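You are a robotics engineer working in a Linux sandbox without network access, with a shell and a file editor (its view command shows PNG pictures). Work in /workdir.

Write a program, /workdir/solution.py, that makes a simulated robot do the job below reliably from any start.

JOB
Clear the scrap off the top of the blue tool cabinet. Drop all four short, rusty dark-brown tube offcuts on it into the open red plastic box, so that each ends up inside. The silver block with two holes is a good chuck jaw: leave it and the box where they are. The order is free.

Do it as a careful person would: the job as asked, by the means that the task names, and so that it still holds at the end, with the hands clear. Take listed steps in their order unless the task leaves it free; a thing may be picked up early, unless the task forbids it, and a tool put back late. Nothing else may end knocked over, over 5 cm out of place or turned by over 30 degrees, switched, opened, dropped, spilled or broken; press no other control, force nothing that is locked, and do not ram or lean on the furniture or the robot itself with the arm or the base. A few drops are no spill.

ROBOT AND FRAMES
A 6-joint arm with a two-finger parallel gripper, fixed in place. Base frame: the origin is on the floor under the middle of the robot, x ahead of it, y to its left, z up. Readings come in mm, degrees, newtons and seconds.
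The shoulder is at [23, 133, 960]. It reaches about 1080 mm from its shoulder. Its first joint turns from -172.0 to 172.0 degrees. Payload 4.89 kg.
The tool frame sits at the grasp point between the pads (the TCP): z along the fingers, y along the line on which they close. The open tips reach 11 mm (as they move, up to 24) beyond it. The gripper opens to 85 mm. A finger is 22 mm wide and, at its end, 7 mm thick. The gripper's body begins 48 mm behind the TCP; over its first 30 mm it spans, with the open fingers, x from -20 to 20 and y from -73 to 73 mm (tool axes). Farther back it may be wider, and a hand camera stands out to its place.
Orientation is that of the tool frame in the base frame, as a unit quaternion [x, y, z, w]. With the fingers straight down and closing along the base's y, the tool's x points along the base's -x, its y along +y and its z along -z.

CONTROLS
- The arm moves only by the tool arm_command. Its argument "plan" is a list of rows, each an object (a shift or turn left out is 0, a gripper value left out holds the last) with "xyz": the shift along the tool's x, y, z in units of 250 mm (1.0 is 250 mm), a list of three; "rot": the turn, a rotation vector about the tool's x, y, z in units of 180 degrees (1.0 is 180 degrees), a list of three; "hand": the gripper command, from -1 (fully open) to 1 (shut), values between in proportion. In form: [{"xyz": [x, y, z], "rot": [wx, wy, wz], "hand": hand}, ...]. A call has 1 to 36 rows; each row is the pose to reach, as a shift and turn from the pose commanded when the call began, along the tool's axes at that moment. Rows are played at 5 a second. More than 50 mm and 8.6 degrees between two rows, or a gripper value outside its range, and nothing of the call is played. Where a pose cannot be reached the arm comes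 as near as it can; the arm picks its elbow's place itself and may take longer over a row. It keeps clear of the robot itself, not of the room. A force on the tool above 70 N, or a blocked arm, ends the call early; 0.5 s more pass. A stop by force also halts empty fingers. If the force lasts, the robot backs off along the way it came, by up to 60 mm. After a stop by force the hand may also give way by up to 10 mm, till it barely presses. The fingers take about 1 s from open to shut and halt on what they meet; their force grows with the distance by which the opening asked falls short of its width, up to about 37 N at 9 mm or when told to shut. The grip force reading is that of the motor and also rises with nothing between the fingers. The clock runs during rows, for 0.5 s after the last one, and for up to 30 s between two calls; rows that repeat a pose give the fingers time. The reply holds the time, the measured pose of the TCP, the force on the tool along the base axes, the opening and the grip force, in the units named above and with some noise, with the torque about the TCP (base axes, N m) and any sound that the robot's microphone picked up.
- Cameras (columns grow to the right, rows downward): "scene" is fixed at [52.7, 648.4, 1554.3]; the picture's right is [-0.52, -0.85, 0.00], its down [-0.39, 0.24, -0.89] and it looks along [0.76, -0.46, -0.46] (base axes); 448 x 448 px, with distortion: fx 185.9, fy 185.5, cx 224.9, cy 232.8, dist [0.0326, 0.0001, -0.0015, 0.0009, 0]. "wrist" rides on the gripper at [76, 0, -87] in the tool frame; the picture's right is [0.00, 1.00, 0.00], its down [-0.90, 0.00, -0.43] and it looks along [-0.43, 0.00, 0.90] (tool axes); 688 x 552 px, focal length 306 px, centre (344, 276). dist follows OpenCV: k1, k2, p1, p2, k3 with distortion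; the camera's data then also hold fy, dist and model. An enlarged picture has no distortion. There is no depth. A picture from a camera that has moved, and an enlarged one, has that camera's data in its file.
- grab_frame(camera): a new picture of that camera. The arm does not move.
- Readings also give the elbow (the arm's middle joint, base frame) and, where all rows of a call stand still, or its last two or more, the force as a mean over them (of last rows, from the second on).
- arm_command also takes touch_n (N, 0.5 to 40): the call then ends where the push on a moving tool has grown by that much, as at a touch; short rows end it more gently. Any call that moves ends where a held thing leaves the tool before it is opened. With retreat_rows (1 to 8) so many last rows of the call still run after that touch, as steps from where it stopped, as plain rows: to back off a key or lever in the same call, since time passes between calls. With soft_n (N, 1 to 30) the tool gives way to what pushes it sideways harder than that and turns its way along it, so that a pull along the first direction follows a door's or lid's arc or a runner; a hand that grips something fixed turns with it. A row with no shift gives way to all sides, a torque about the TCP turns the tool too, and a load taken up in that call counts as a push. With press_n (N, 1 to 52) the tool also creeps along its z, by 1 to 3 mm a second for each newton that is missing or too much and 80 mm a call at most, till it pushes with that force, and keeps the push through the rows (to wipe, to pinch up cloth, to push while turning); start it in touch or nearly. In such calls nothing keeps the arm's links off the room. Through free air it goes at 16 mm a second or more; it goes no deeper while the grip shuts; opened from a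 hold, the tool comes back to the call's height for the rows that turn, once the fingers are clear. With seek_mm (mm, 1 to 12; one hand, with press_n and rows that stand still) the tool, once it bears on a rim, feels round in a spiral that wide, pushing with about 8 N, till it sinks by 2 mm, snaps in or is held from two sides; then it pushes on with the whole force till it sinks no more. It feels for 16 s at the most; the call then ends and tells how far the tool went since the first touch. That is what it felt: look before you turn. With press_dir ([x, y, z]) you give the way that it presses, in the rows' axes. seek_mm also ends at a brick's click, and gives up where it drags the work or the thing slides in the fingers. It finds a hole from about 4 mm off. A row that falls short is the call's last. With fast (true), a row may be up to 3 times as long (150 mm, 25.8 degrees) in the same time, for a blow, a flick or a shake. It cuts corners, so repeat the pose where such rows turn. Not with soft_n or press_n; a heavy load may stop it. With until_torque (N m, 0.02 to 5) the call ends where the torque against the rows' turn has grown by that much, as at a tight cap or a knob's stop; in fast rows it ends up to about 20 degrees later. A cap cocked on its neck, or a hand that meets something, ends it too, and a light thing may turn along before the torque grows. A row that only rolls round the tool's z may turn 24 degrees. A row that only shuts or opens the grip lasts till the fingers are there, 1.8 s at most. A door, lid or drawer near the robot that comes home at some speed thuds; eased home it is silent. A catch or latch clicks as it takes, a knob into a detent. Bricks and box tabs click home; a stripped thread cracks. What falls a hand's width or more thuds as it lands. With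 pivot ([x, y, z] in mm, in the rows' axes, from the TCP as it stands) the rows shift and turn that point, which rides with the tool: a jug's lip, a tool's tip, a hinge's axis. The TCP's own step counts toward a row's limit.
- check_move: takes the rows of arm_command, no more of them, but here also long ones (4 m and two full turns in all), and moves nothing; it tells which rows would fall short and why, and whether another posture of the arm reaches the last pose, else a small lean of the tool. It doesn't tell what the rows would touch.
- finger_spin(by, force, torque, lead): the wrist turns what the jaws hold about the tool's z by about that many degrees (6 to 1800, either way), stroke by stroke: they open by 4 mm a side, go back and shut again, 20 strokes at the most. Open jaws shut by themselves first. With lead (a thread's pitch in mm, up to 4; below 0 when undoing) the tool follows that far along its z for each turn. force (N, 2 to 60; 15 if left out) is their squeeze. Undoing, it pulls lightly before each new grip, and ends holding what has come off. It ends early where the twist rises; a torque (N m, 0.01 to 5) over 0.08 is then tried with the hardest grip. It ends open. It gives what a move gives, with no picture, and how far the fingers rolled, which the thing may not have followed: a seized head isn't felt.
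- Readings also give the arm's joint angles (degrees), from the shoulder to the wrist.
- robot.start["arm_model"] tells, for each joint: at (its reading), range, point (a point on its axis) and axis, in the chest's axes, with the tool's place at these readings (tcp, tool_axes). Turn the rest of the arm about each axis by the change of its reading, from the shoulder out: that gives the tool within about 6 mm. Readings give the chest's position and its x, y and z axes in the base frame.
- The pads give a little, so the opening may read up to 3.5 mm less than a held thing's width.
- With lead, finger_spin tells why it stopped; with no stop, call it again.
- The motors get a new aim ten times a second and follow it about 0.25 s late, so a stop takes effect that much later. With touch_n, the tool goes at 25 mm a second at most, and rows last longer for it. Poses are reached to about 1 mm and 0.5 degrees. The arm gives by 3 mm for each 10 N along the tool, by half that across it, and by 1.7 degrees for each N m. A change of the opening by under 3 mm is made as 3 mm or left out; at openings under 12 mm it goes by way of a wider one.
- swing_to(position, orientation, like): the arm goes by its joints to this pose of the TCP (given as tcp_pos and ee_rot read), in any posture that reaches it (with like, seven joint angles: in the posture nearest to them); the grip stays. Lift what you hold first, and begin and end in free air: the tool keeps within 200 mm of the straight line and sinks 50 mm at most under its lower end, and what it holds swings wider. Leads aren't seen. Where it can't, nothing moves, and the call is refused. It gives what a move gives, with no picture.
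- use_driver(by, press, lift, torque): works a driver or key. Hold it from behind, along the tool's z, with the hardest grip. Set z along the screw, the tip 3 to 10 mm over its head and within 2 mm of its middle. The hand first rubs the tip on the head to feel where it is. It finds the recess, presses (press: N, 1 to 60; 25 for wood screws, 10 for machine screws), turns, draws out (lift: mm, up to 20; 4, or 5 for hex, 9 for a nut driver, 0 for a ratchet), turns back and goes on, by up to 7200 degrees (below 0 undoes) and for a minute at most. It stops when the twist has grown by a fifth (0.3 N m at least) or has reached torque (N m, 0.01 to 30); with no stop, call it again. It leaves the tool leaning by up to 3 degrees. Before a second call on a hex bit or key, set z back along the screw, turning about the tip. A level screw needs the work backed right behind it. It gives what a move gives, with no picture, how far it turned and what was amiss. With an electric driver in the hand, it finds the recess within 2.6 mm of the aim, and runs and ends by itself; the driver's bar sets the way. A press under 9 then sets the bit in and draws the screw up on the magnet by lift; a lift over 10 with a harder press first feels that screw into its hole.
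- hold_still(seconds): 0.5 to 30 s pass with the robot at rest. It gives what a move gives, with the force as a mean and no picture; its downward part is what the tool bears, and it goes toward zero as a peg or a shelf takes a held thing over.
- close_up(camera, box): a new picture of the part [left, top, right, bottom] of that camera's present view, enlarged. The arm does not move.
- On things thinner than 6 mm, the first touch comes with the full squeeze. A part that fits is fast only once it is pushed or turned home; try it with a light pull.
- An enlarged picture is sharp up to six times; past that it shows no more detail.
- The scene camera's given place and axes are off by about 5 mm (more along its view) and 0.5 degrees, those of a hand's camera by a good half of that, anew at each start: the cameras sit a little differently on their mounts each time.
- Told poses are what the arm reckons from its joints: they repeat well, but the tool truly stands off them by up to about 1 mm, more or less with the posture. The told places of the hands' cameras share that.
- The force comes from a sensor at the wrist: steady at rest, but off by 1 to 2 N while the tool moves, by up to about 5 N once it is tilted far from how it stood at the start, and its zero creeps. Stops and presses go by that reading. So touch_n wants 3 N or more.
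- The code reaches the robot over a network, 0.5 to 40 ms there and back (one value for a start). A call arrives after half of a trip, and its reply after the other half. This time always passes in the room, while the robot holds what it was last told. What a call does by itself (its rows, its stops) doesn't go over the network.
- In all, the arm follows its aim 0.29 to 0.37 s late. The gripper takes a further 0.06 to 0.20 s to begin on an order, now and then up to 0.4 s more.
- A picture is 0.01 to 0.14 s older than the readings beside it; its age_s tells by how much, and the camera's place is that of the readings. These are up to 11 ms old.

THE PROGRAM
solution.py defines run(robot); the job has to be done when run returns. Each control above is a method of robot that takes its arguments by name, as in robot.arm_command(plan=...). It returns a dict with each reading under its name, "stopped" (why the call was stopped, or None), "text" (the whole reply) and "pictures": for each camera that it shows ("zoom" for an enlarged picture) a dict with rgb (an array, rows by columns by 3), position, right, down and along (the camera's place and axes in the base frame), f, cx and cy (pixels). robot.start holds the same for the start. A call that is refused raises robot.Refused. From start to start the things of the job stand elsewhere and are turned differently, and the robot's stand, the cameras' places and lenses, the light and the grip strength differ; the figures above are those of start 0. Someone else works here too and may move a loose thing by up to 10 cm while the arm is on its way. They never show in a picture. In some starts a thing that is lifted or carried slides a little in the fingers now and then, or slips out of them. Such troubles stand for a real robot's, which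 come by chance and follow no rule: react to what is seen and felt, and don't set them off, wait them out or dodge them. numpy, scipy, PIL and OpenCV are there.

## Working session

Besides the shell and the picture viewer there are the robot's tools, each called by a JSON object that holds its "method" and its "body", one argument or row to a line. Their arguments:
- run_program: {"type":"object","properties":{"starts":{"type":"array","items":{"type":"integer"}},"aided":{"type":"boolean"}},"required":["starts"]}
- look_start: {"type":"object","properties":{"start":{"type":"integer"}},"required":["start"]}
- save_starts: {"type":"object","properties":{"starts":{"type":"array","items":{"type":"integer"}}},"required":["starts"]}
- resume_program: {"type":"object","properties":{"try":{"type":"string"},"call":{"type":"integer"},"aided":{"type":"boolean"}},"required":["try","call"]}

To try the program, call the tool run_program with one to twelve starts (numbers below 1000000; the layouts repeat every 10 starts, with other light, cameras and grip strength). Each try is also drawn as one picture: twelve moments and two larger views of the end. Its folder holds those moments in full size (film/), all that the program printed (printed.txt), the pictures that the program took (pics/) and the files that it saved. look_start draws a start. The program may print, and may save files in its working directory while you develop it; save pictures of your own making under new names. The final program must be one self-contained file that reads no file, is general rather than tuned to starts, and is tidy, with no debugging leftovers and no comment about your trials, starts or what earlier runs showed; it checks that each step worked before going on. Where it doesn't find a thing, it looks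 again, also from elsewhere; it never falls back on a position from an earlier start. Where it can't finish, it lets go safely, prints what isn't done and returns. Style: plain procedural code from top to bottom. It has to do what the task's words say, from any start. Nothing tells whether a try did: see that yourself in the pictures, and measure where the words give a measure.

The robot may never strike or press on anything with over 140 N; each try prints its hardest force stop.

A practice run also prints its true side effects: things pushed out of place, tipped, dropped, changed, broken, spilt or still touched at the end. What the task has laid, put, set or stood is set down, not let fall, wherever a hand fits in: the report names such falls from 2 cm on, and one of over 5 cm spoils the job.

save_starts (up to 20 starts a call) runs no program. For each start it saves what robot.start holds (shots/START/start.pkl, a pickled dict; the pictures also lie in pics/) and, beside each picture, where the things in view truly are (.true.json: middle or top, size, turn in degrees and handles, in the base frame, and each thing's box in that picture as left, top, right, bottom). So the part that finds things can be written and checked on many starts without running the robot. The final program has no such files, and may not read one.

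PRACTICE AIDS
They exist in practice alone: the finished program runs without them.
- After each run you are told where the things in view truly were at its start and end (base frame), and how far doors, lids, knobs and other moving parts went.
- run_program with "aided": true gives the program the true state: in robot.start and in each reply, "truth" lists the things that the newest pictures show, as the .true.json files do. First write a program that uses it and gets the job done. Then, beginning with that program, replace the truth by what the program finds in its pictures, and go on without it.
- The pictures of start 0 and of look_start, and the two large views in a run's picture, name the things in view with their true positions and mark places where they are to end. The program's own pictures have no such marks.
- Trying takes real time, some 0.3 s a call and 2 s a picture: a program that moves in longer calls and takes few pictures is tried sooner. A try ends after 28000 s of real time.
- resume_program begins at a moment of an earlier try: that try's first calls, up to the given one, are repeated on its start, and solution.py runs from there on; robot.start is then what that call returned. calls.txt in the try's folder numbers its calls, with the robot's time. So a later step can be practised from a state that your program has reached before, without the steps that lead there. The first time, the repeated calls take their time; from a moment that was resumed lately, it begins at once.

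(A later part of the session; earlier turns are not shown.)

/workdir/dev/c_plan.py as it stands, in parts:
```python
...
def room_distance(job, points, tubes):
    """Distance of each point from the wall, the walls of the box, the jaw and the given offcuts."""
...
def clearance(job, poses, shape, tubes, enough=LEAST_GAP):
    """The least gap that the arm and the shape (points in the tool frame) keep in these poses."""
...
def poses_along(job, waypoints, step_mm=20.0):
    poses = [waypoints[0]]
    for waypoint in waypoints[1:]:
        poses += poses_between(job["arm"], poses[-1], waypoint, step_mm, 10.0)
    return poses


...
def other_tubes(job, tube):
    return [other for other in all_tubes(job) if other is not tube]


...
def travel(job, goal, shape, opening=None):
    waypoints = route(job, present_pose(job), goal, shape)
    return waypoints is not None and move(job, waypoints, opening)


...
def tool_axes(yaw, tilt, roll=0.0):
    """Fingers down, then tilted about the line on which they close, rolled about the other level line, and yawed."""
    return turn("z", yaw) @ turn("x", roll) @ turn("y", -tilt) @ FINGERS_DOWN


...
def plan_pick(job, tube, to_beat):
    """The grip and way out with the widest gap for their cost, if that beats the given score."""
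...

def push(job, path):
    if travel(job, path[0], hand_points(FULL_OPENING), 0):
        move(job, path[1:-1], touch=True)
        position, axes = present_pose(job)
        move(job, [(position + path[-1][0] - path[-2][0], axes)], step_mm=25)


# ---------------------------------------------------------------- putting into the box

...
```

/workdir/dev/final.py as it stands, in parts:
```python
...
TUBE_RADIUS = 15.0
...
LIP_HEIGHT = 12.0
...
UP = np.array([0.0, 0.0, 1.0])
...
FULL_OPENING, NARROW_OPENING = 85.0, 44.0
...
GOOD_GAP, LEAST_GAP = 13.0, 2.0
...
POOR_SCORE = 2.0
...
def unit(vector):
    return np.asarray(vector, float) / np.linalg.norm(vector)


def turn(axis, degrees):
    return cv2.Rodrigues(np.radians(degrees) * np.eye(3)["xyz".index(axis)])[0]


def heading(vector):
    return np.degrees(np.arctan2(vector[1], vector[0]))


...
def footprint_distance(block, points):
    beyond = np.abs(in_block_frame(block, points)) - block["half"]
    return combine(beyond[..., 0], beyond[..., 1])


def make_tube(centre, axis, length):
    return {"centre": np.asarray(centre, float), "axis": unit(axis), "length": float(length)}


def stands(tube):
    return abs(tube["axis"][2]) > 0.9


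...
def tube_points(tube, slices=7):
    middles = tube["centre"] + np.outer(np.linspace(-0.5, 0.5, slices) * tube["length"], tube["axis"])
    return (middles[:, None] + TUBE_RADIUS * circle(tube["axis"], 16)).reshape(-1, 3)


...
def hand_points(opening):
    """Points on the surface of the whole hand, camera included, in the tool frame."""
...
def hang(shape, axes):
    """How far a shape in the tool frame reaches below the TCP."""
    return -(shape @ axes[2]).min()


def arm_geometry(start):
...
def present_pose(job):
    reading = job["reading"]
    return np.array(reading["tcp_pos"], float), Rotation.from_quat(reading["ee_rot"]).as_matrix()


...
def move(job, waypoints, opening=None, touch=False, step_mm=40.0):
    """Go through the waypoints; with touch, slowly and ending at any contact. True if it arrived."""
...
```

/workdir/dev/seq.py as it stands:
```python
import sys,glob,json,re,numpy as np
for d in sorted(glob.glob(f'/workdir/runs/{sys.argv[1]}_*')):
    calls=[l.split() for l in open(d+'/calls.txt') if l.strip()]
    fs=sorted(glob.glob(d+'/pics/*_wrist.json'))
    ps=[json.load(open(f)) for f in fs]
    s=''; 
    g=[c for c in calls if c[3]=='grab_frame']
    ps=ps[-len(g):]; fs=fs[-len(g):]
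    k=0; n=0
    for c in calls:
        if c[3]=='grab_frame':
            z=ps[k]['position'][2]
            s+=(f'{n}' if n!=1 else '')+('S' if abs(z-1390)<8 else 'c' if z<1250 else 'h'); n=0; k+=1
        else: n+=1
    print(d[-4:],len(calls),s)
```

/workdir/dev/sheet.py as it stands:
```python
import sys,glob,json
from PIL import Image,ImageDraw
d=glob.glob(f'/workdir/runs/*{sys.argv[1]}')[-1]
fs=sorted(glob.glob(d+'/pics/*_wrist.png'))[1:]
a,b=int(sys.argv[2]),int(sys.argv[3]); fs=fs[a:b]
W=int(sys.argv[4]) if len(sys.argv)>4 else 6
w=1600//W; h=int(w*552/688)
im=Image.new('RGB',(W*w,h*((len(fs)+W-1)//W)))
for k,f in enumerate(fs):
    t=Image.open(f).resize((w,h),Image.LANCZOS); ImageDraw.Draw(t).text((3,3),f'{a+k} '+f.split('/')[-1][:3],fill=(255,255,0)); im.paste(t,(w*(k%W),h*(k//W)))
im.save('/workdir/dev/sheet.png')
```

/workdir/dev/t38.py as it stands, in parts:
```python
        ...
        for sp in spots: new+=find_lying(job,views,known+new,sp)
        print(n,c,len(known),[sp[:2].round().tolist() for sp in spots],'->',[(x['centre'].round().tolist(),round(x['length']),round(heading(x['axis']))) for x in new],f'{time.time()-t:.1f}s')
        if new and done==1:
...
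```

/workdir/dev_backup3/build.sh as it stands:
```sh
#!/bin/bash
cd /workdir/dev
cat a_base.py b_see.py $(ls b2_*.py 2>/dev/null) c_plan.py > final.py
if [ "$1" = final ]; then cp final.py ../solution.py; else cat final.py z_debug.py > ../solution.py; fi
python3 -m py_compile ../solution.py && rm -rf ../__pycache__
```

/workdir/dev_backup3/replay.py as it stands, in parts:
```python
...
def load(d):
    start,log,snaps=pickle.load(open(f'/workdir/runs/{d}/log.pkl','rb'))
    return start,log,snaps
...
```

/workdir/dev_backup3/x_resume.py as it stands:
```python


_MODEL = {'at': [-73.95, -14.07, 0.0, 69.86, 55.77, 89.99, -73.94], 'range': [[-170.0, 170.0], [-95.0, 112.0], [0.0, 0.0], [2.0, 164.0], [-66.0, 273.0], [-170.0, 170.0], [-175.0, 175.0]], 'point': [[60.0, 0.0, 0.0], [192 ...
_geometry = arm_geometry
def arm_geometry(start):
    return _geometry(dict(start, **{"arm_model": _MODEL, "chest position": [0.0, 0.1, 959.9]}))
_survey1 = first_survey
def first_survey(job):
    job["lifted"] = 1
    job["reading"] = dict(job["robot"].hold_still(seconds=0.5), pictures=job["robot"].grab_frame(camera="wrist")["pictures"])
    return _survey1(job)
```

{"method": "run_program", "body": {
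  "starts": [7000,7011,7022,7033,7044,7055,7066,7077,7088,7099]
}}

```text
start 7000: the program ran to its end; ended at 254 s after 88 calls; force stops 0; side effects: none; picture: runs/035_start7000/film.png
truly, at the start (base frame, mm): rusty offcut middle [743.0, 9.0, 985.0], turned 22.0 degrees; scrap box middle [760.0, -246.0, 1045.0], turned 0.0 degrees; rusty offcut middle [576.0, 48.0, 989.0], turned -63.0 degrees; rusty offcut middle [657.0, 165.0, 1005.0], turned -90.0 degrees; rusty offcut middle [611.0, 167.0, 997.0], turned -4.0 degrees
truly, at the end (base frame, mm): rusty offcut middle [827.0, -156.0, 989.0], turned 89.0 degrees; scrap box middle [760.0, -246.0, 1045.0], turned 0.0 degrees; rusty offcut middle [747.0, -155.0, 993.0], turned -62.0 degrees; rusty offcut middle [717.0, -310.0, 979.0], turned -152.0 degrees; rusty offcut middle [746.0, -233.0, 1001.0], turned 27.0 degrees; top tool cabinet drawer middle [661.0, -150.0, 872.0], slid to 0.0 (shut 0.0, open 375.0)
truly, parts that move: top tool cabinet drawer slides from 0 (shut) to 375 (open) mm: 0 at the start, 0 to 0 on the way, 0 at the end; second tool cabinet drawer slides from 0 (shut) to 375 (open) mm: 0 at the start, 0 to 0 on the way, 0 at the end; third tool cabinet drawer slides from 0 (shut) to 375 (open) mm: 0 at the start, 0 to 0 on the way, 0 at the end; fourth tool cabinet drawer slides from 0 (shut) to 375 (open) mm: 0 at the start, 0 to 0 on the way, 0 at the end
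Done: all 4 offcuts are in the box.

start 7011: the program ran to its end; ended at 320 s after 115 calls; force stops 0; side effects: none; picture: runs/035_start7011/film.png
truly, at the start (base frame, mm): rusty offcut middle [864.0, 208.0, 985.0], turned -98.0 degrees; scrap box middle [814.0, -230.0, 1045.0], turned 0.0 degrees; rusty offcut middle [563.0, 45.0, 989.0], turned -176.0 degrees; rusty offcut middle [939.0, 205.0, 1005.0], turned -158.0 degrees; rusty offcut middle [569.0, 128.0, 997.0], turned -8.0 degrees
truly, at the end (base frame, mm): rusty offcut middle [774.0, -189.0, 989.0], turned 167.0 degrees; scrap box middle [814.0, -230.0, 1045.0], turned 0.0 degrees; rusty offcut middle [774.0, -137.0, 993.0], turned -146.0 degrees; rusty offcut middle [821.0, -276.0, 979.0], turned 33.0 degrees; rusty offcut middle [867.0, -133.0, 1001.0], turned -10.0 degrees
truly, parts that move: top tool cabinet drawer slides from 0 (shut) to 375 (open) mm: 0 at the start, 0 to 0 on the way, 0 at the end; second tool cabinet drawer slides from 0 (shut) to 375 (open) mm: 0 at the start, 0 to 0 on the way, 0 at the end; third tool cabinet drawer slides from 0 (shut) to 375 (open) mm: 0 at the start, 0 to 0 on the way, 0 at the end; fourth tool cabinet drawer slides from 0 (shut) to 375 (open) mm: 0 at the start, 0 to 0 on the way, 0 at the end
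Done: all 4 offcuts are in the box.

start 7022: the program ran to its end; ended at 218 s after 74 calls; force stops 0; side effects: none; picture: runs/035_start7022/film.png
truly, at the start (base frame, mm): rusty offcut middle [750.0, 137.0, 985.0], turned 172.0 degrees; scrap box middle [625.0, -280.0, 1045.0], turned 0.0 degrees; rusty offcut middle [597.0, 88.0, 989.0], turned 22.0 degrees; rusty offcut middle [834.0, -46.0, 1005.0], turned -90.0 degrees; rusty offcut middle [577.0, 159.0, 997.0], turned 73.0 degrees
truly, at the end (base frame, mm): rusty offcut middle [667.0, -188.0, 989.0], turned 172.0 degrees; scrap box middle [625.0, -280.0, 1045.0], turned 0.0 degrees; rusty offcut middle [665.0, -267.0, 993.0], turned 20.0 degrees; rusty offcut middle [694.0, -345.0, 1009.0], turned -89.0 degrees; rusty offcut middle [586.0, -188.0, 1001.0], turned 72.0 degrees; soft chuck jaw middle [615.0, 40.0, 980.0], turned 0.0 degrees
truly, parts that move: top tool cabinet drawer slides from 0 (shut) to 375 (open) mm: 0 at the start, 0 to 0 on the way, 0 at the end; second tool cabinet drawer slides from 0 (shut) to 375 (open) mm: 0 at the start, 0 to 0 on the way, 0 at the end; third tool cabinet drawer slides from 0 (shut) to 375 (open) mm: 0 at the start, 0 to 0 on the way, 0 at the end; fourth tool cabinet drawer slides from 0 (shut) to 375 (open) mm: 0 at the start, 0 to 0 on the way, 0 at the end
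Done: all 4 offcuts are in the box.

start 7033: the program ran to its end; ended at 326 s after 110 calls; force stops 0; side effects: none; picture: runs/035_start7033/film.png
truly, at the start (base frame, mm): rusty offcut middle [719.0, 156.0, 985.0], turned 99.0 degrees; scrap box middle [760.0, -241.0, 1045.0], turned 0.0 degrees; rusty offcut middle [579.0, 103.0, 989.0], turned -89.0 degrees; rusty offcut middle [959.0, 27.0, 1005.0], turned -81.0 degrees; rusty offcut middle [634.0, 65.0, 997.0], turned -8.0 degrees
truly, at the end (base frame, mm): rusty offcut middle [746.0, -226.0, 989.0], turned 91.0 degrees; scrap box middle [760.0, -241.0, 1045.0], turned 0.0 degrees; rusty offcut middle [721.0, -315.0, 979.0], turned 3.0 degrees; rusty offcut middle [829.0, -148.0, 1009.0], turned -81.0 degrees; rusty offcut middle [747.0, -149.0, 1001.0], turned -8.0 degrees; soft chuck jaw middle [750.0, 79.0, 980.0], turned 0.0 degrees
truly, parts that move: top tool cabinet drawer slides from 0 (shut) to 375 (open) mm: 0 at the start, 0 to 0 on the way, 0 at the end; second tool cabinet drawer slides from 0 (shut) to 375 (open) mm: 0 at the start, 0 to 0 on the way, 0 at the end; third tool cabinet drawer slides from 0 (shut) to 375 (open) mm: 0 at the start, 0 to 0 on the way, 0 at the end; fourth tool cabinet drawer slides from 0 (shut) to 375 (open) mm: 0 at the start, 0 to 0 on the way, 0 at the end
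Done: all 4 offcuts are in the box.

start 7044: the program ran to its end; ended at 297 s after 100 calls; force stops 0; side effects: none; picture: runs/035_start7044/film.png
truly, at the start (base frame, mm): rusty offcut middle [753.0, -43.0, 985.0], turned -91.0 degrees; scrap box middle [632.0, -282.0, 1045.0], turned 180.0 degrees; rusty offcut middle [553.0, -51.0, 989.0], turned 175.0 degrees; rusty offcut middle [811.0, -11.0, 1005.0], turned -161.0 degrees; rusty offcut middle [509.0, 18.0, 997.0], turned -110.0 degrees
truly, at the end (base frame, mm): rusty offcut middle [615.0, -401.0, 989.0], turned -152.0 degrees; scrap box middle [632.0, -282.0, 1045.0], turned 180.0 degrees; rusty offcut middle [553.0, -293.0, 993.0], turned 54.0 degrees; rusty offcut middle [672.0, -271.0, 1009.0], turned -150.0 degrees; rusty offcut middle [617.0, -191.0, 1001.0], turned -111.0 degrees; soft chuck jaw middle [586.0, 40.0, 980.0], turned 0.0 degrees; top tool cabinet drawer middle [561.0, -150.0, 872.0], slid to 0.0 (shut 0.0, open 375.0)
truly, parts that move: top tool cabinet drawer slides from 0 (shut) to 375 (open) mm: 0 at the start, 0 to 0 on the way, 0 at the end; second tool cabinet drawer slides from 0 (shut) to 375 (open) mm: 0 at the start, 0 to 0 on the way, 0 at the end; third tool cabinet drawer slides from 0 (shut) to 375 (open) mm: 0 at the start, 0 to 0 on the way, 0 at the end; fourth tool cabinet drawer slides from 0 (shut) to 375 (open) mm: 0 at the start, 0 to 0 on the way, 0 at the end
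Done: all 4 offcuts are in the box.

start 7055: the program ran to its end; ended at 217 s after 74 calls; force stops 0; side effects: none; picture: runs/035_start7055/film.png
truly, at the start (base frame, mm): rusty offcut middle [797.0, 187.0, 985.0], turned -66.0 degrees; scrap box middle [747.0, -230.0, 1045.0], turned 0.0 degrees; rusty offcut middle [544.0, 163.0, 989.0], turned -117.0 degrees; rusty offcut middle [717.0, 143.0, 1005.0], turned -119.0 degrees; rusty offcut middle [621.0, 50.0, 997.0], turned 3.0 degrees
truly, at the end (base frame, mm): rusty offcut middle [706.0, -292.0, 989.0], turned -6.0 degrees; scrap box middle [747.0, -230.0, 1045.0], turned 0.0 degrees; rusty offcut middle [732.0, -240.0, 993.0], turned -117.0 degrees; rusty offcut middle [731.0, -190.0, 1009.0], turned -119.0 degrees; rusty offcut middle [732.0, -138.0, 1001.0], turned 4.0 degrees; soft chuck jaw middle [737.0, 90.0, 980.0], turned 0.0 degrees
truly, parts that move: top tool cabinet drawer slides from 0 (shut) to 375 (open) mm: 0 at the start, 0 to 0 on the way, 0 at the end; second tool cabinet drawer slides from 0 (shut) to 375 (open) mm: 0 at the start, 0 to 0 on the way, 0 at the end; third tool cabinet drawer slides from 0 (shut) to 375 (open) mm: 0 at the start, 0 to 0 on the way, 0 at the end; fourth tool cabinet drawer slides from 0 (shut) to 375 (open) mm: 0 at the start, 0 to 0 on the way, 0 at the end
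Done: all 4 offcuts are in the box.

start 7066: the program ran to its end; ended at 205 s after 76 calls; force stops 0; side effects: none; picture: runs/035_start7066/film.png
truly, at the start (base frame, mm): rusty offcut middle [797.0, 150.0, 985.0], turned 16.0 degrees; scrap box middle [753.0, -241.0, 1045.0], turned -180.0 degrees; rusty offcut middle [546.0, -105.0, 989.0], turned 45.0 degrees; rusty offcut middle [690.0, -4.0, 1005.0], turned -175.0 degrees; rusty offcut middle [526.0, -17.0, 997.0], turned 31.0 degrees
truly, at the end (base frame, mm): rusty offcut middle [741.0, -254.0, 989.0], turned 17.0 degrees; scrap box middle [753.0, -241.0, 1045.0], turned -180.0 degrees; rusty offcut middle [861.0, -150.0, 979.0], turned 86.0 degrees; rusty offcut middle [713.0, -308.0, 1009.0], turned -175.0 degrees; rusty offcut middle [739.0, -150.0, 1001.0], turned 31.0 degrees
truly, parts that move: top tool cabinet drawer slides from 0 (shut) to 375 (open) mm: 0 at the start, 0 to 0 on the way, 0 at the end; second tool cabinet drawer slides from 0 (shut) to 375 (open) mm: 0 at the start, 0 to 0 on the way, 0 at the end; third tool cabinet drawer slides from 0 (shut) to 375 (open) mm: 0 at the start, 0 to 0 on the way, 0 at the end; fourth tool cabinet drawer slides from 0 (shut) to 375 (open) mm: 0 at the start, 0 to 0 on the way, 0 at the end
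Done: all 4 offcuts are in the box.

start 7077: the program ran to its end; ended at 206 s after 70 calls; force stops 0; side effects: none; picture: runs/035_start7077/film.png
truly, at the start (base frame, mm): rusty offcut middle [714.0, -19.0, 985.0], turned 45.0 degrees; scrap box middle [826.0, -330.0, 1045.0], turned 0.0 degrees; rusty offcut middle [563.0, -283.0, 989.0], turned 144.0 degrees; rusty offcut middle [801.0, -66.0, 1005.0], turned -156.0 degrees; rusty offcut middle [589.0, 8.0, 997.0], turned 166.0 degrees
truly, at the end (base frame, mm): rusty offcut middle [790.0, -327.0, 989.0], turned -16.0 degrees; scrap box middle [826.0, -330.0, 1045.0], turned 0.0 degrees; rusty offcut middle [759.0, -239.0, 993.0], turned 19.0 degrees; rusty offcut middle [821.0, -384.0, 1009.0], turned -153.0 degrees; rusty offcut middle [850.0, -245.0, 1001.0], turned 136.0 degrees; soft chuck jaw middle [816.0, -10.0, 980.0], turned 0.0 degrees
truly, parts that move: top tool cabinet drawer slides from 0 (shut) to 375 (open) mm: 0 at the start, 0 to 0 on the way, 0 at the end; second tool cabinet drawer slides from 0 (shut) to 375 (open) mm: 0 at the start, 0 to 0 on the way, 0 at the end; third tool cabinet drawer slides from 0 (shut) to 375 (open) mm: 0 at the start, 0 to 0 on the way, 0 at the end; fourth tool cabinet drawer slides from 0 (shut) to 375 (open) mm: 0 at the start, 0 to 0 on the way, 0 at the end
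Done: all 4 offcuts are in the box.

start 7088: the program ran to its end; ended at 263 s after 98 calls; force stops 0; side effects: none; picture: runs/035_start7088/film.png
truly, at the start (base frame, mm): rusty offcut middle [780.0, -88.0, 985.0], turned -26.0 degrees; scrap box middle [705.0, -293.0, 1045.0], turned -87.0 degrees; rusty offcut middle [625.0, 74.0, 989.0], turned -156.0 degrees; rusty offcut middle [891.0, -27.0, 1005.0], turned -49.0 degrees; rusty offcut middle [626.0, -2.0, 997.0], turned -63.0 degrees
truly, at the end (base frame, mm): rusty offcut middle [800.0, -334.0, 989.0], turned -26.0 degrees; scrap box middle [705.0, -293.0, 1045.0], turned -87.0 degrees; rusty offcut middle [641.0, -339.0, 993.0], turned -155.0 degrees; rusty offcut middle [639.0, -258.0, 1009.0], turned -47.0 degrees; rusty offcut middle [689.0, -257.0, 1001.0], turned -61.0 degrees; soft chuck jaw middle [735.0, -10.0, 980.0], turned 0.0 degrees; top tool cabinet drawer middle [611.0, -200.0, 872.0], slid to 0.0 (shut 0.0, open 375.0)
truly, parts that move: top tool cabinet drawer slides from 0 (shut) to 375 (open) mm: 0 at the start, 0 to 0 on the way, 0 at the end; second tool cabinet drawer slides from 0 (shut) to 375 (open) mm: 0 at the start, 0 to 0 on the way, 0 at the end; third tool cabinet drawer slides from 0 (shut) to 375 (open) mm: 0 at the start, 0 to 0 on the way, 0 at the end; fourth tool cabinet drawer slides from 0 (shut) to 375 (open) mm: 0 at the start, 0 to 0 on the way, 0 at the end
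Done: all 4 offcuts are in the box.

start 7099: the program ran to its end; ended at 291 s after 79 calls; force stops 0; side effects: none; picture: runs/035_start7099/film.png
truly, at the start (base frame, mm): rusty offcut middle [885.0, -228.0, 985.0], turned -98.0 degrees; scrap box middle [650.0, -256.0, 1045.0], turned -177.0 degrees; rusty offcut middle [707.0, 6.0, 989.0], turned -58.0 degrees; rusty offcut middle [664.0, 129.0, 1005.0], turned -20.0 degrees; rusty offcut middle [549.0, 141.0, 997.0], turned 94.0 degrees
truly, at the end (base frame, mm): rusty offcut middle [865.0, -185.0, 975.0], turned 87.0 degrees; scrap box middle [650.0, -256.0, 1045.0], turned -177.0 degrees; rusty offcut middle [639.0, -319.0, 993.0], turned -51.0 degrees; rusty offcut middle [659.0, -214.0, 1009.0], turned -20.0 degrees; rusty offcut middle [631.0, -163.0, 1001.0], turned 95.0 degrees; soft chuck jaw middle [700.0, 74.0, 980.0], turned 0.0 degrees
truly, parts that move: top tool cabinet drawer slides from 0 (shut) to 375 (open) mm: 0 at the start, 0 to 0 on the way, 0 at the end; second tool cabinet drawer slides from 0 (shut) to 375 (open) mm: 0 at the start, 0 to 0 on the way, 0 at the end; third tool cabinet drawer slides from 0 (shut) to 375 (open) mm: 0 at the start, 0 to 0 on the way, 0 at the end; fourth tool cabinet drawer slides from 0 (shut) to 375 (open) mm: 0 at the start, 0 to 0 on the way, 0 at the end
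Not done: 3 of 4 offcuts seen in the box, 1 on the cabinet.
```

```bash
cd /workdir; cp dev/final.py dev/final_v035.py; python3 dev/seq.py 035; cat runs/035_start7099/calls.txt | sed -n 50,80p | tr '\n' ';'; python3 dev/sheet.py 7099 14 34 5; cat dev/x_resume.py; cat dev/t30.py
```

```text
7000 88 hSShc4h4SShc6SShc4h4SShc4h4SShc5h4SSSS
7011 115 hSSShc4h4SSSShc4h4SSSShc6SSShc4h4SSSShc6SShc5h4SSS
7022 74 hSShc4h4SShc4h4SShc4h4SShc4h4SSSS
7033 110 hSShc4h4SShc6SShc6SShc4h4SShc2SShc4h4SShc5h4SSSS
7044 100 hSShc4h4SShc6SShc6SShc4h4SShc4h4SShc4h4SSSS
7055 74 hSShc4h4SShc4h4SShc4h4SShc4h4SSSS
7066 76 hSShc4h4SShc4h4SShc4h4SSShc4h4SSSS
7077 70 hSShc4h4SShc4h4SShc4h4SShc4h4SS
7088 98 hSShc4h4SSShc2SSShc4h4SSShc6SShc4h4SShc4h4SS
7099 79 hSShc4h4SShc4h4hShc4h4SShc6SSSSSSSS
50 155.5 s arm_command;51 159.8 s arm_command;52 159.8 s grab_frame;53 164.8 s arm_command;54 164.8 s grab_frame;55 171.6 s arm_command;56 171.6 s grab_frame;57 180.3 s arm_command;58 180.3 s grab_frame;59 183.4 s arm_command;60 185.2 s arm_command;61 187.7 s arm_command;62 189.5 s arm_command;63 190.9 s arm_command;64 195.1 s arm_command;65 195.1 s grab_frame;66 200.2 s arm_command;67 200.2 s grab_frame;68 225.5 s arm_command;69 225.5 s grab_frame;70 230.6 s arm_command;71 230.6 s grab_frame;72 255.1 s arm_command;73 255.1 s grab_frame;74 260.2 s arm_command;75 260.2 s grab_frame;76 285.6 s arm_command;77 285.6 s grab_frame;78 290.7 s arm_command;79 290.7 s grab_frame;

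_MODEL = {'at': [2.4, -18.16, 0.0, 77.67, 59.44, 90.0, 2.39], 'range': [[-170.0, 170.0], [-95.0, 112.0], [0.0, 0.0], [2.0, 164.0], [-66.0, 273.0], [-170.0, 170.0], [-175.0, 175.0]], 'point': [[60.0, 0.0, 0.0], [54.2, 137.9, 0.0], [54.2, 137.9, 0.0], [-72.6, 1.4, 403.8], [264.9, 15.6, 602.7], [259.6, 142.5, 602.7], [359.3, 146.7, 502.6]], 'axis': [[0.0, 0.0, 1.0], [-0.0419, 0.9991, 0.0], [0.0, 0.0, 0.0], [-0.0419, 0.9991, 0.0], [0.0419, -0.9991, 0.0], [-0.9991, -0.0419, 0.0012], [-0.0012, -0.0001, -1.0]], 'slides': [False, False, False, False, False, False, False], 'tcp': [359.2, 146.7, 360.5], 'tool_axes': [[-1.0, -0.0001, 0.0012], [-0.0001, 1.0, -0.0001], [-0.0012, -0.0001, -1.0]]}
_geometry = arm_geometry
def arm_geometry(start):
    return _geometry(dict(start, **{"arm_model": _MODEL, "chest position": [0.1, 0.0, 959.8]}))
_survey1 = first_survey
def first_survey(job):
    job["lifted"] = 1
    job["reading"] = dict(job["robot"].hold_still(seconds=0.5), pictures=job["robot"].grab_frame(camera="wrist")["pictures"])
    return _survey1(job)
__name__='x'
exec(open('replay.py').read())
def at(n,k,cache={}):
    if n not in cache: cache.clear(); cache[n]=load(n)
    start,log,snaps=cache[n]
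    job=dict([s for c,s in snaps if c<k][-1]); job['robot']=Fake(); job['robot'].r=log[k-1][2]
    job['reading']=[r for nm,kw,r in log[:k-1] if nm=='arm_command'][-1]
    return job,look(job)
def drawn(job,view):
    im=255*(view['rgb']/255)**0.7
    for t in all_tubes(job):
        sil=silhouette(view,tube_points(t)); im[sil&grow(~sil,1)]=(255,255,0)
    return im
```

View /workdir/dev/sheet.png

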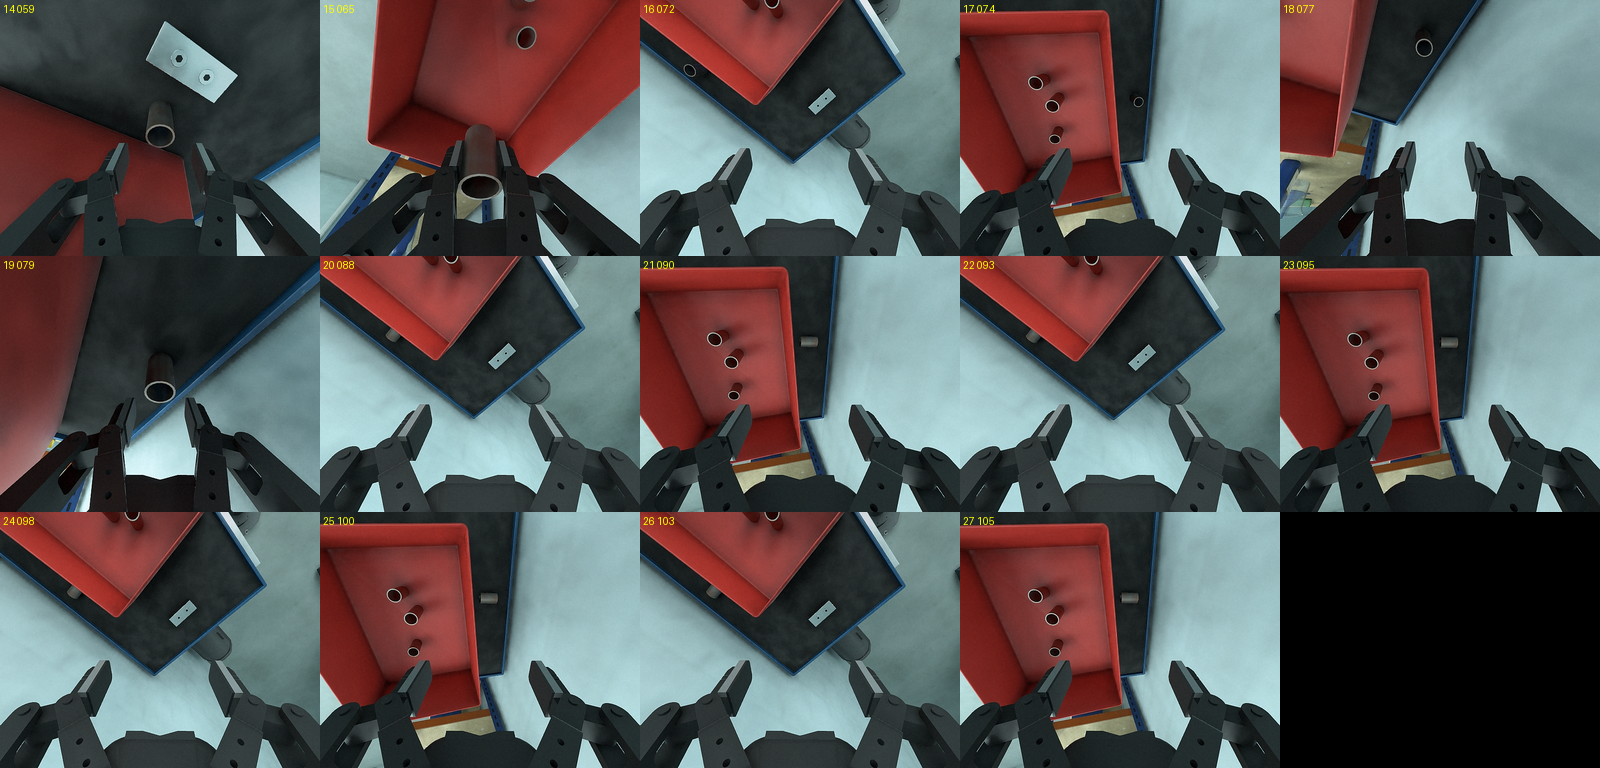

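```bash
cd /workdir/dev; nproc; cat replay.py; cat t28.py | head -40; grep -E "take_stock|choose_pick" ../runs/027_start2009/log.txt | tail -7 | cut -c1-300; grep -n "def pushed" c_plan.py
```

```text
2
"""helpers: rebuild views from a run's log.pkl"""
exec(open('/workdir/dev/final.py').read())
import pickle, glob, time
np.set_printoptions(precision=1,suppress=True,linewidth=200)
class Fake:
    def grab_frame(self,camera): return self.r
def load(d):
    start,log,snaps=pickle.load(open(f'/workdir/runs/{d}/log.pkl','rb'))
    return start,log,snaps
def views_of(d,mount=None,upto=None,only=None):
    start,log,snaps=load(d)
    job={'robot':Fake(),'mount':np.zeros(6) if mount is None else mount,'reading':start,'arm':arm_geometry(start),'jaw':None,'lifted':0,'on_top':[],'in_box':[]}
    views=[]
    for k,(name,kw,r) in enumerate(log,1):
        if name=='grab_frame':
            if only and k not in only: continue
            job['robot'].r=r; v=look(job); v['call']=k; v['reading']=job['reading']; views.append(v)
            if upto and len(views)>=upto: break
        elif 'tcp_pos' in r: job['reading']=r
    return job,views,snaps
def save(name,ims,cols=3):
    ims=[np.clip(i,0,255).astype(np.uint8) for i in ims]
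    while len(ims)%cols: ims.append(np.zeros_like(ims[0]))
    cv2.imwrite('/workdir/pics/'+name+'.png',np.vstack([np.hstack(ims[k:k+cols]) for k in range(0,len(ims),cols)])[:,:,::-1])
__name__='x'
exec(open('replay.py').read())
import os,re,sys
for d in sorted(glob.glob(f'/workdir/runs/{sys.argv[1]}*')):
    n=os.path.basename(d); start,log,snaps=load(n); print(n)
    for m in re.finditer(r'DROP (\d+) (\[.*?\])',open(d+'/log.txt').read()):
        k=int(m[1]); p=np.array(eval(m[2]))
        before=[s for c,s in snaps if c<k][-1]; after=[(c,s) for c,s in snaps if c>k]
        nxt=next((j for j in range(k,len(log)) if log[j][0]=='arm_command' and 'touch_n' in log[j][1]),len(log))
        a=[s for c,s in after if c<=nxt][-1] if any(c<=nxt for c,s in after) else after[0][1]
        old=before['on_top']+before['in_box']; now=a['on_top']+a['in_box']
        new=[t for t in now if min(np.linalg.norm(t['centre']-u['centre']) for u in old)>12] if old and now else []
        gone=[t for t in old if min(np.linalg.norm(t['centre']-u['centre']) for u in now)>12] if old and now else []
        print(' ',k,''.join(('S' if stands(t) else 'L')+f"{t['length']:.0f}" for t in gone),f"h{p[2]-960:.0f} edge {-footprint_distance(a['cabinet'],p):.0f} box {footprint_distance(a['box'],p):.0f} jaw {footprint_distance(a['jaw'],p):.0f} ->",'LOST' if len(now)<len(old) else '',*[('S' if stands(t) else 'L')+f" d{np.linalg.norm((t['centre']-p)[:2]):.0f} edge {-footprint_distance(a['cabinet'],t['centre']):.0f} box {footprint_distance(a['box'],t['centre']):.0f};" for t in new])
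choose_pick (2.6s) S[707.9   6.7 990.3]L55 score 11.6 open 58 z [0.07, -0.12, -0.99] yaw -59 [707.9   6.7 994. ] [ 707.9    6.7 1226.1]
take_stock (1.0s) top S[ 886.  -227.8  987.4]L49 | in S[ 635.9 -165.7 1002.7]L79 S[ 666.3 -216.6 1011. ]L96 S[ 669.9 -321.1  994.1]L62 | cab [ 711.1 -152.4  217.3  329.5] box [ 651.2 -255.6    3.5  149.   198.3 1133.1] jaw [700.5  73.5]
choose_pick (2.8s) S[ 886.  -227.8  987.4]L49 score 6.3 open 46 z [0.16, -0.23, -0.96] yaw -55 [ 886.  -227.8  994. ] [ 886.  -227.8 1226.1]
take_stock (1.0s) top S[ 870.1 -313.   986.6]L47 | in S[ 635.7 -165.9 1002.4]L79 S[ 666.  -217.3 1010.3]L95 S[ 670.5 -320.6  994.9]L64 | cab [ 711.1 -152.4  217.3  329.5] box [ 651.2 -255.6    3.5  149.   198.3 1133.1] jaw [700.5  73.7]
choose_pick (27.8s) S[ 870.1 -313.   986.6]L47 score 2.5 open 44.0 z [-0.06, -0.35, -0.93] yaw -114 [ 870.1 -313.  1000.9] [ 866.9 -140.4 1233. ]
take_stock (1.2s) top  | in S[ 635.5 -165.9 1002.4]L79 S[ 666.  -216.8 1010.9]L96 S[ 670.  -320.9  994.5]L63 | cab [ 711.1 -152.4  217.3  329.5] box [ 651.2 -255.6    3.5  149.   198.3 1133.1] jaw [699.9  73.4]
take_stock (1.1s) top  | in S[ 635.5 -165.9 1002.4]L79 S[ 666.  -216.8 1010.9]L96 S[ 670.  -321.1  994.3]L63 S[ 619.  -383.   988.3]L51 | cab [ 711.1 -152.4  217.3  329.5] box [ 651.2 -255.6    3.5  149.   198.3 1133.1] jaw [701.5  71.9]
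472:def pushed(tube, facing, direction, stroke):
```

```bash
cd /workdir; rm -rf dev_backup4; mkdir dev_backup4; cp dev/*.py dev/*.sh dev_backup4/; cd dev; python3 - <<'E'
s=open('c_plan.py').read()
old=s[s.index('def pushed(tube, facing, direction, stroke):'):s.index('def push(job, path):')]
new='''def shoves(job, tube):
    """Ways to shove an offcut as (facing, direction): from an end with a slant, or straight along the box or the lip."""
    headings = [(heading(tube["axis"]) + side, slant) for side in (0, 180) for slant in (22, -22, 11, -11, 0)]
    headings += [(job[block]["yaw"] + side, 0) for block in ("box", "cabinet") for side in range(0, 360, 90)]
    return [(turn("z", facing)[:, 0], turn("z", facing + slant)[:, 0]) for facing, slant in headings]


def pushed(tube, facing, direction, stroke):
    """The offcut after a shove. In a slanting one its rear end follows the fingers while its front stays in line."""
    shift = stroke * direction
    if np.allclose(facing, direction):
        return dict(tube, centre=tube["centre"] + shift)
    aside = shift - (shift @ facing) * facing
    span = np.sqrt(max(tube["length"] ** 2 - aside @ aside, 0)) * facing - aside
    return make_tube(tube["centre"] - facing * tube["length"] / 2 + shift + span / 2, span, tube["length"])


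def push_path(job, tube, facing, shift, others):
    """Poses in which the shut fingers come down behind an offcut, shove it along and rise again; or None."""
    hand, height = hand_points(0), job["box"]["top"] + 60 - job["cabinet"]["top"]
    behind = tube["centre"] + facing * (((tube_points(tube) - tube["centre"]) @ facing).min() - 10)
    near_lip = footprint_distance(job["cabinet"], np.array([behind, behind + shift])).max() > -15
    best, best_gap = None, LEAST_GAP
    for yaw, tilt, roll in itertools.product(range(-180, 180, 10), range(-40, 41, 8), (0, -6, 6, -12, 12)):
        axes = tool_axes(heading(facing) + yaw, tilt, roll)
        tips = hand[hand @ axes[2] < 1.5 * TUBE_RADIUS - hang(hand, axes)] @ axes.T
        nose = tips[tips @ facing > (tips @ facing).max() - 4].mean(0)
        for aside in (0, -5, 5):
            cost = abs(aside) / 5 + abs(abs(yaw) - 90) / 45 + abs(roll) / 12
            start = behind + aside * np.cross(UP, facing) - nose
            start[2] = job["cabinet"]["top"] + 3 + near_lip * LIP_HEIGHT + hang(hand, axes)
            end = start + 10 * facing + shift
            needed = max(LEAST_GAP, best_gap + cost - 4)
            if needed < GOOD_GAP and clearance(job, [(start, axes)], hand, others, needed) > needed:
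                path = [(place, axes) for place in (start + height * UP, start, end - shift, end, end - 8 * facing + height * UP)]
                gap = min(GOOD_GAP, clearance(job, poses_along(job, path, 30), hand, others, needed))
                if gap > needed:
                    best, best_gap = path, gap - cost + 4
    return best


def plan_push(job, score):
    """The shove that brings an offcut to where it has the best grip, if that is well above this score."""
    best, score = None, 2 * score
    for stroke, tube in itertools.product((40, 80, 120, 180, 250, 340), [tube for tube in job["on_top"] if not stands(tube)]):
        others = other_tubes(job, tube)
        allowed = min(room_distance(job, tube_points(tube), others).min() - 3, GOOD_GAP)
        for facing, direction in shoves(job, tube):
            stages = [pushed(tube, facing, direction, step) for step in range(10, stroke + 1, 10)]
            swept = np.vstack([tube_points(stage) for stage in stages])
            if (abs(stages[-1]["axis"] @ tube["axis"]) < 0.8 or room_distance(job, swept, others).min() < allowed
                    or footprint_distance(job["cabinet"], swept).max() > 2):
                continue
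            grip = plan_pick(dict(job, on_top=others), stages[-1], score)
            path = grip and push_path(job, tube, facing, stroke * direction, others)
            if path:
                best, score = path, 1.2 * grip["score"]
        if score > 2 * POOR_SCORE:
            break
    return best


'''
open('c_plan.py','w').write(s.replace(old,new))
E
cat a_base.py b_see.py b2_lying.py c_plan.py > final.py
cat > t50.py <<'E'
__name__='x'
import sys
exec(open('replay.py').read().replace('final.py',sys.argv[1]))
start,log,snaps=load('027_start2009')
job=dict(snaps[-2][1]); job['failed']=[]; top=job['cabinet']['top']
for x,y,h,L in [(865,-185,-3,50),(865,-185,45,50),(865,-185,-45,50),(865,-185,90,50),(885,-230,90,50),(875,-300,0,50),(850,-250,20,50),(825,-200,93,50),(860,-150,70,90),(875,-260,110,50)]:
    tube=make_tube([x,y,top+15],turn('z',h)[:,0],L); job['on_top']=[tube]
    t=time.time(); p=plan_pick(job,tube,0); t1=time.time()-t
    t=time.time(); path=plan_push(job,0)
    print(x,y,h,L,'pick',p and round(p['score'],1),f'{t1:.1f}s push',path and (path[1][0],path[3][0],path[1][1][:,2].round(2).tolist(),round(heading(path[1][1][:,1])-90),round(clearance(job,poses_along(job,path,30),hand_points(0),[],0),1)),f'{time.time()-t:.1f}s',flush=True)
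E
(python3 t50.py final_v035.py > o50a.txt &) ; timeout 560 python3 t50.py final.py; echo OLD; cat o50a.txt
```

```text
865 -185 -3 50 pick None 0.4s push None 55.2s
865 -185 45 50 pick 5.6 0.8s push None 116.7s
865 -185 -45 50 pick 3.1 1.1s push None 115.0s
865 -185 90 50 pick None 1.4s push None 211.8s
OLD
865 -185 -3 50 pick None 0.4s push None 1.2s
865 -185 45 50 pick 5.6 0.8s push None 6.4s
865 -185 -45 50 pick 3.1 1.0s push None 8.0s
865 -185 90 50 pick None 1.2s push None 59.3s
885 -230 90 50 pick 2.4 2.7s push None 44.5s
875 -300 0 50 pick None 0.4s push None 0.1s
850 -250 20 50 pick None 0.3s push None 3.1s
825 -200 93 50 pick None 0.3s push None 9.5s
860 -150 70 90 pick 5.4 1.9s push None 27.7s
875 -260 110 50 pick 2.6 1.6s push None 23.7s
```

```bash
cd /workdir/dev; pkill -f t50.py; cat > t51.py <<'E'
__name__='x'
exec(open('replay.py').read())
start,log,snaps=load('027_start2009')
job=dict(snaps[-2][1]); job['failed']=[]; top=job['cabinet']['top']
tube=make_tube([865,-185,top+15],turn('z',-3)[:,0],50); job['on_top']=[tube]
for facing,direction in shoves(job,tube):
  for stroke in (120,180,250):
    stages=[pushed(tube,facing,direction,s) for s in range(10,stroke+1,10)]
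    swept=np.vstack([tube_points(s) for s in stages])
    a,b=room_distance(job,swept,[]).min(),footprint_distance(job['cabinet'],swept).max()
    if a>5 and b<2:
        g=plan_pick(dict(job,on_top=[]),stages[-1],0); print(round(heading(facing)),stroke,round(a),round(b),g and g['score'])
hand=hand_points(0); res=[]
for yaw,tilt,roll in itertools.product(range(-180,180,10),range(-40,41,8),(0,-6,6,-12,12)):
    axes=tool_axes(yaw,tilt,roll); p=np.array([865,-225,0.])-18*axes[:,2]; p[2]=top+3+hang(hand,axes)
    g=clearance(job,[(p,axes)],hand,[],-5)
    if g>2:
        gs=[round(clearance(job,[(p+d,axes)],hand,[],-99),1) for d in ([0,90,0],[0,180,0],[0,0,115],[0,0,230],[0,180,230])]
        res.append((min(gs+[g]),round(g,1),yaw,tilt,roll,gs))
for r in sorted(res,reverse=True)[:15]: print(r)
print(len(res))
E
time python3 t51.py
```

```text
94 120 42 -38 2.990022717866847
94 180 42 -38 11.995717422491094
94 250 42 -38 11.943982026478125
-86 120 42 -31 None
-86 180 42 -28 None
-86 250 42 -24 None
90 120 43 -38 3.1398811201338805
90 180 43 -38 11.99541866249515
90 250 43 -38 11.9444744198607
-90 120 35 -38 None
-90 180 32 -38 None
-90 250 29 -30 None
(np.float64(-22.1), np.float64(5.0), 140, -16, 12, [np.float64(7.1), np.float64(6.7), np.float64(7.6), np.float64(-22.1), np.float64(-15.8)])
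(np.float64(-29.0), np.float64(3.5), 80, -24, -6, [np.float64(9.1), np.float64(15.1), np.float64(10.0), np.float64(-29.0), np.float64(-28.5)])
(np.float64(-29.0), np.float64(3.5), -100, 24, 6, [np.float64(9.1), np.float64(15.1), np.float64(10.0), np.float64(-29.0), np.float64(-28.5)])
(np.float64(-33.8), np.float64(6.5), -120, 16, 12, [np.float64(12.0), np.float64(22.0), np.float64(9.4), np.float64(-33.8), np.float64(-28.6)])
(np.float64(-34.2), np.float64(6.8), -130, 8, 12, [np.float64(12.4), np.float64(14.2), np.float64(11.0), np.float64(-34.2), np.float64(-22.8)])
(np.float64(-35.9), np.float64(6.2), 90, -24, 0, [np.float64(11.8), np.float64(18.4), np.float64(10.4), np.float64(-35.9), np.float64(-35.1)])
(np.float64(-35.9), np.float64(6.2), -90, 24, 0, [np.float64(11.8), np.float64(18.4), np.float64(10.4), np.float64(-35.9), np.float64(-35.1)])
(np.float64(-36.7), np.float64(9.0), 130, -16, 12, [np.float64(10.5), np.float64(10.0), np.float64(11.0), np.float64(-36.7), np.float64(-31.6)])
(np.float64(-41.4), np.float64(7.5), 100, -24, 6, [np.float64(13.1), np.float64(16.9), np.float64(14.6), np.float64(-41.3), np.float64(-41.4)])
(np.float64(-41.4), np.float64(7.5), -80, 24, -6, [np.float64(13.1), np.float64(16.9), np.float64(14.6), np.float64(-41.3), np.float64(-41.4)])
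(np.float64(-44.5), np.float64(9.9), -120, 24, 12, [np.float64(13.6), np.float64(13.1), np.float64(14.1), np.float64(-42.4), np.float64(-44.5)])
(np.float64(-44.5), np.float64(5.2), 60, -24, -12, [np.float64(10.8), np.float64(16.4), np.float64(14.1), np.float64(-42.4), np.float64(-44.5)])
(np.float64(-44.7), np.float64(9.4), 110, -24, 12, [np.float64(14.9), np.float64(16.0), np.float64(17.0), np.float64(-42.5), np.float64(-44.7)])
(np.float64(-44.7), np.float64(9.4), -70, 24, -12, [np.float64(14.9), np.float64(16.0), np.float64(17.0), np.float64(-42.5), np.float64(-44.7)])
(np.float64(-45.4), np.float64(3.8), -130, 0, 6, [np.float64(9.3), np.float64(16.0), np.float64(11.0), np.float64(-45.4), np.float64(-24.0)])
101
real	0m7.619s
user	0m7.601s
sys	0m0.075s
```

```bash
cd /workdir/dev; python3 - <<'E'
s=open('c_plan.py').read()
old=s[s.index('def push_path(job, tube, facing, shift, others):'):s.index('def plan_push(job, score):')]
new='''def push_start(job, behind, facing, axes, floor):
    """The position at which the front of the shut fingers is at a point, with their tips just above a level."""
    hand = hand_points(0)
    tips = hand[hand @ axes[2] < 1.5 * TUBE_RADIUS - hang(hand, axes)] @ axes.T
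    front = tips[tips @ facing > (tips @ facing).max() - 4].mean(0)
    return np.append((behind - front)[:2], floor + 3 + hang(hand, axes))


def push_path(job, tube, facing, shift, others):
    """Poses in which the shut fingers pass over an offcut, come down behind it, shove it along and rise; or None."""
    hand, points, top = hand_points(0), tube_points(tube), job["cabinet"]["top"]
    behind = tube["centre"] + facing * (((points - tube["centre"]) @ facing).min() - 10)
    floor = top + LIP_HEIGHT * (footprint_distance(job["cabinet"], np.array([behind, behind + shift])).max() > -15)
    hop, climb = (points[:, 2].max() + 12 - floor) * UP, (job["box"]["top"] + 60 - top) * UP
    homeward = np.append(unit((job["arm"]["base"] - behind)[:2]), 0)
    stances = itertools.product(range(-180, 180, 15), range(-40, 41, 8), (0, -6, 6, -12, 12), (0, -5, 5))
    options = [(abs(abs(yaw) - 90) / 30 + abs(tilt) / 20 + abs(roll) / 8 + abs(aside) / 4, yaw, tilt, roll, aside)
               for yaw, tilt, roll, aside in stances]
    best, score = None, -np.inf
    for cost, yaw, tilt, roll, aside in sorted(options):
        needed = max(LEAST_GAP, score + cost + 0.5)
        if needed >= GOOD_GAP:
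            break
        axes = tool_axes(heading(facing) + yaw, tilt, roll)
        start = push_start(job, behind + aside * np.cross(UP, facing), facing, axes, floor)
        end = start + 10 * facing + shift
        if clearance(job, [(start, axes)], hand, others, needed) <= needed:
            continue
        for pull in (0, 90, 180):
            high, above = end + climb + pull * homeward, end - 8 * facing + hop
            path = [(place, axes) for place in (high, above, start + hop, start, end - shift, end, above, high)]
            if clearance(job, path[:1], hand, others, needed) > needed:
                gap = min(GOOD_GAP, clearance(job, poses_along(job, path[:-1], 30), hand, others, needed))
                if gap > needed:
                    best, score = path, gap - cost
                    break
    return best


'''
s=s.replace(old,new)
old=s[s.index('def push(job, path):'):s.index('# ---------------------------------------------------------------- putting into the box')]
new='''def push(job, path):
    """Follow the path of a shove; if a touch ends it early, rise off it and leave by the way in."""
    if not travel(job, path[0], hand_points(FULL_OPENING), 0):
        return
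    if move(job, path[1:3], touch=True):
        move(job, path[3:6], touch=True)
        position, axes = present_pose(job)
        move(job, [(position + path[6][0] - path[5][0], axes)], touch=True)
    move(job, path[6:], step_mm=25)


'''
s=s.replace(old,new)
open('c_plan.py','w').write(s)
E
cat a_base.py b_see.py b2_lying.py c_plan.py > final.py
sed -i 's/path\[1\]\[0\],path\[3\]\[0\]/path[0][0],path[3][0],path[5][0]/' t50.py
timeout 570 python3 t50.py final.py
```

```text
865 -185 -3 50 pick None 0.4s push (array([ 772.3,  -12.3, 1219.8]), array([ 871.1, -224.9,  989.7]), array([859.3, -35.3, 989.7]), [0.0, 0.0, -1.0], -116, np.float64(12.1)) 20.8s
865 -185 45 50 pick 5.6 0.8s push (array([ 779.7, -160. , 1222. ]), array([ 869.5, -233.8,  991.9]), array([ 866.5, -183.9,  991.9]), [-0.09, -0.23, -0.97], -56, np.float64(2.2)) 17.7s
865 -185 -45 50 pick 3.1 1.2s push (array([ 779.8, -160.8, 1222. ]), array([ 869.6, -234.7,  991.9]), array([ 866.5, -184.8,  991.9]), [-0.09, -0.23, -0.97], -56, np.float64(2.1)) 22.9s
865 -185 90 50 pick None 1.3s push (array([ 796.9, -160.7, 1221.7]), array([ 868.7, -231.5,  991.6]), array([ 883.7, -184.4,  991.6]), [0.02, -0.17, -0.98], -120, np.float64(4.2)) 20.1s
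885 -230 90 50 pick 2.4 2.5s push (array([ 804.4, -202. , 1221.1]), array([ 875.2, -276.6,  991. ]), array([ 890.1, -229.5,  991. ]), [0.07, -0.12, -0.99], -60, np.float64(2.7)) 20.3s
875 -300 0 50 pick None 0.4s push (array([ 785.9,  -43.7, 1222.8]), array([ 885.5, -336.6,  992.7]), array([869.5, -77.1, 992.7]), [0.06, -0.34, -0.94], 64, np.float64(3.0)) 17.0s
850 -250 20 50 pick None 0.3s push (array([ 754.3,   -4.7, 1222.5]), array([ 855.2, -294.3,  992.4]), array([839.1, -34.8, 992.4]), [-0.11, -0.27, -0.96], -131, np.float64(5.7)) 16.1s
825 -200 93 50 pick None 0.3s push None 31.1s
860 -150 70 90 pick 5.4 1.7s push (array([ 793. , -121.8, 1219.8]), array([884.4, -83.2, 989.7]), array([ 882.4, -132.6,  989.7]), [0.0, 0.0, -1.0], -50, np.float64(6.9)) 29.4s
875 -260 110 50 pick 2.6 1.6s push (array([ 800.9, -222.8, 1221.1]), array([ 887.8, -302.2,  991. ]), array([ 885.8, -252.8,  991. ]), [0.08, -0.11, -0.99], -55, np.float64(3.7)) 9.7s
```

```bash
cd /workdir/dev; python3 - <<'E'
s=open('c_plan.py').read()
s=s.replace('''    """Poses in which the shut fingers pass over an offcut, come down behind it, shove it along and rise; or None."""''',
'''    """Poses in which the shut fingers pass over an offcut, come down behind it and shove it along; or None."""''')
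s=s.replace('''            high, above = end + climb + pull * homeward, end - 8 * facing + hop
            path = [(place, axes) for place in (high, above, start + hop, start, end - shift, end, above, high)]
            if clearance(job, path[:1], hand, others, needed) > needed:
                gap = min(GOOD_GAP, clearance(job, poses_along(job, path[:-1], 30), hand, others, needed))
''','''            places = end + climb + pull * homeward, end - 8 * facing + hop, start + hop, start, end - shift, end
            path = [(place, axes) for place in places]
            if clearance(job, path[:1], hand, others, needed) > needed:
                gap = min(GOOD_GAP, clearance(job, poses_along(job, path, 30), hand, others, needed))
''')
old=s[s.index('def push(job, path):'):s.index('# ---------------------------------------------------------------- putting into the box')]
new='''def push(job, path):
    """Follow the path of a shove to its end or to a touch, lift off, and leave by the way in."""
    if not travel(job, path[0], hand_points(FULL_OPENING), 0):
        return
    if move(job, path[1:2], touch=True):
        move(job, path[2:], touch=True)
        (position, axes), above = present_pose(job), path[1][0]
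        move(job, [(above + (position - path[-1][0]) * [1, 1, 0], axes), path[1]], touch=True)
    move(job, path[:1], touch=True)


'''
s=s.replace(old,new)
open('c_plan.py','w').write(s)
E
./build.sh; cat final.py x_resume.py z_debug.py > ../solution.py; python3 - <<'E'
__name__='x'
exec(open('/workdir/dev/replay.py').read())
for n in ('027_start2009','027_start2002','034_start4443'): print(arm_geometry(load(n)[0]))
E
```

```text
{'base': array([ 59.9,  -0.1, 960.1]), 'upper': np.float64(424.95579236304945), 'fore': np.float64(392.0170833406167), 'side': np.float64(134.02680000000004), 'wrist': np.float64(100.12158328802737), 'hand': np.float64(242.09921000000003)}
{'base': array([ 60.1,   0. , 959.8]), 'upper': np.float64(424.9452659094553), 'fore': np.float64(391.9979604377823), 'side': np.float64(134.00851), 'wrist': np.float64(99.39916117964977), 'hand': np.float64(242.31910000000005)}
{'base': array([ 60. ,   0.1, 960. ]), 'upper': np.float64(424.98060681841207), 'fore': np.float64(392.05002397446697), 'side': np.float64(134.00372), 'wrist': np.float64(99.49639671274534), 'hand': np.float64(242.19899999999996)}
```

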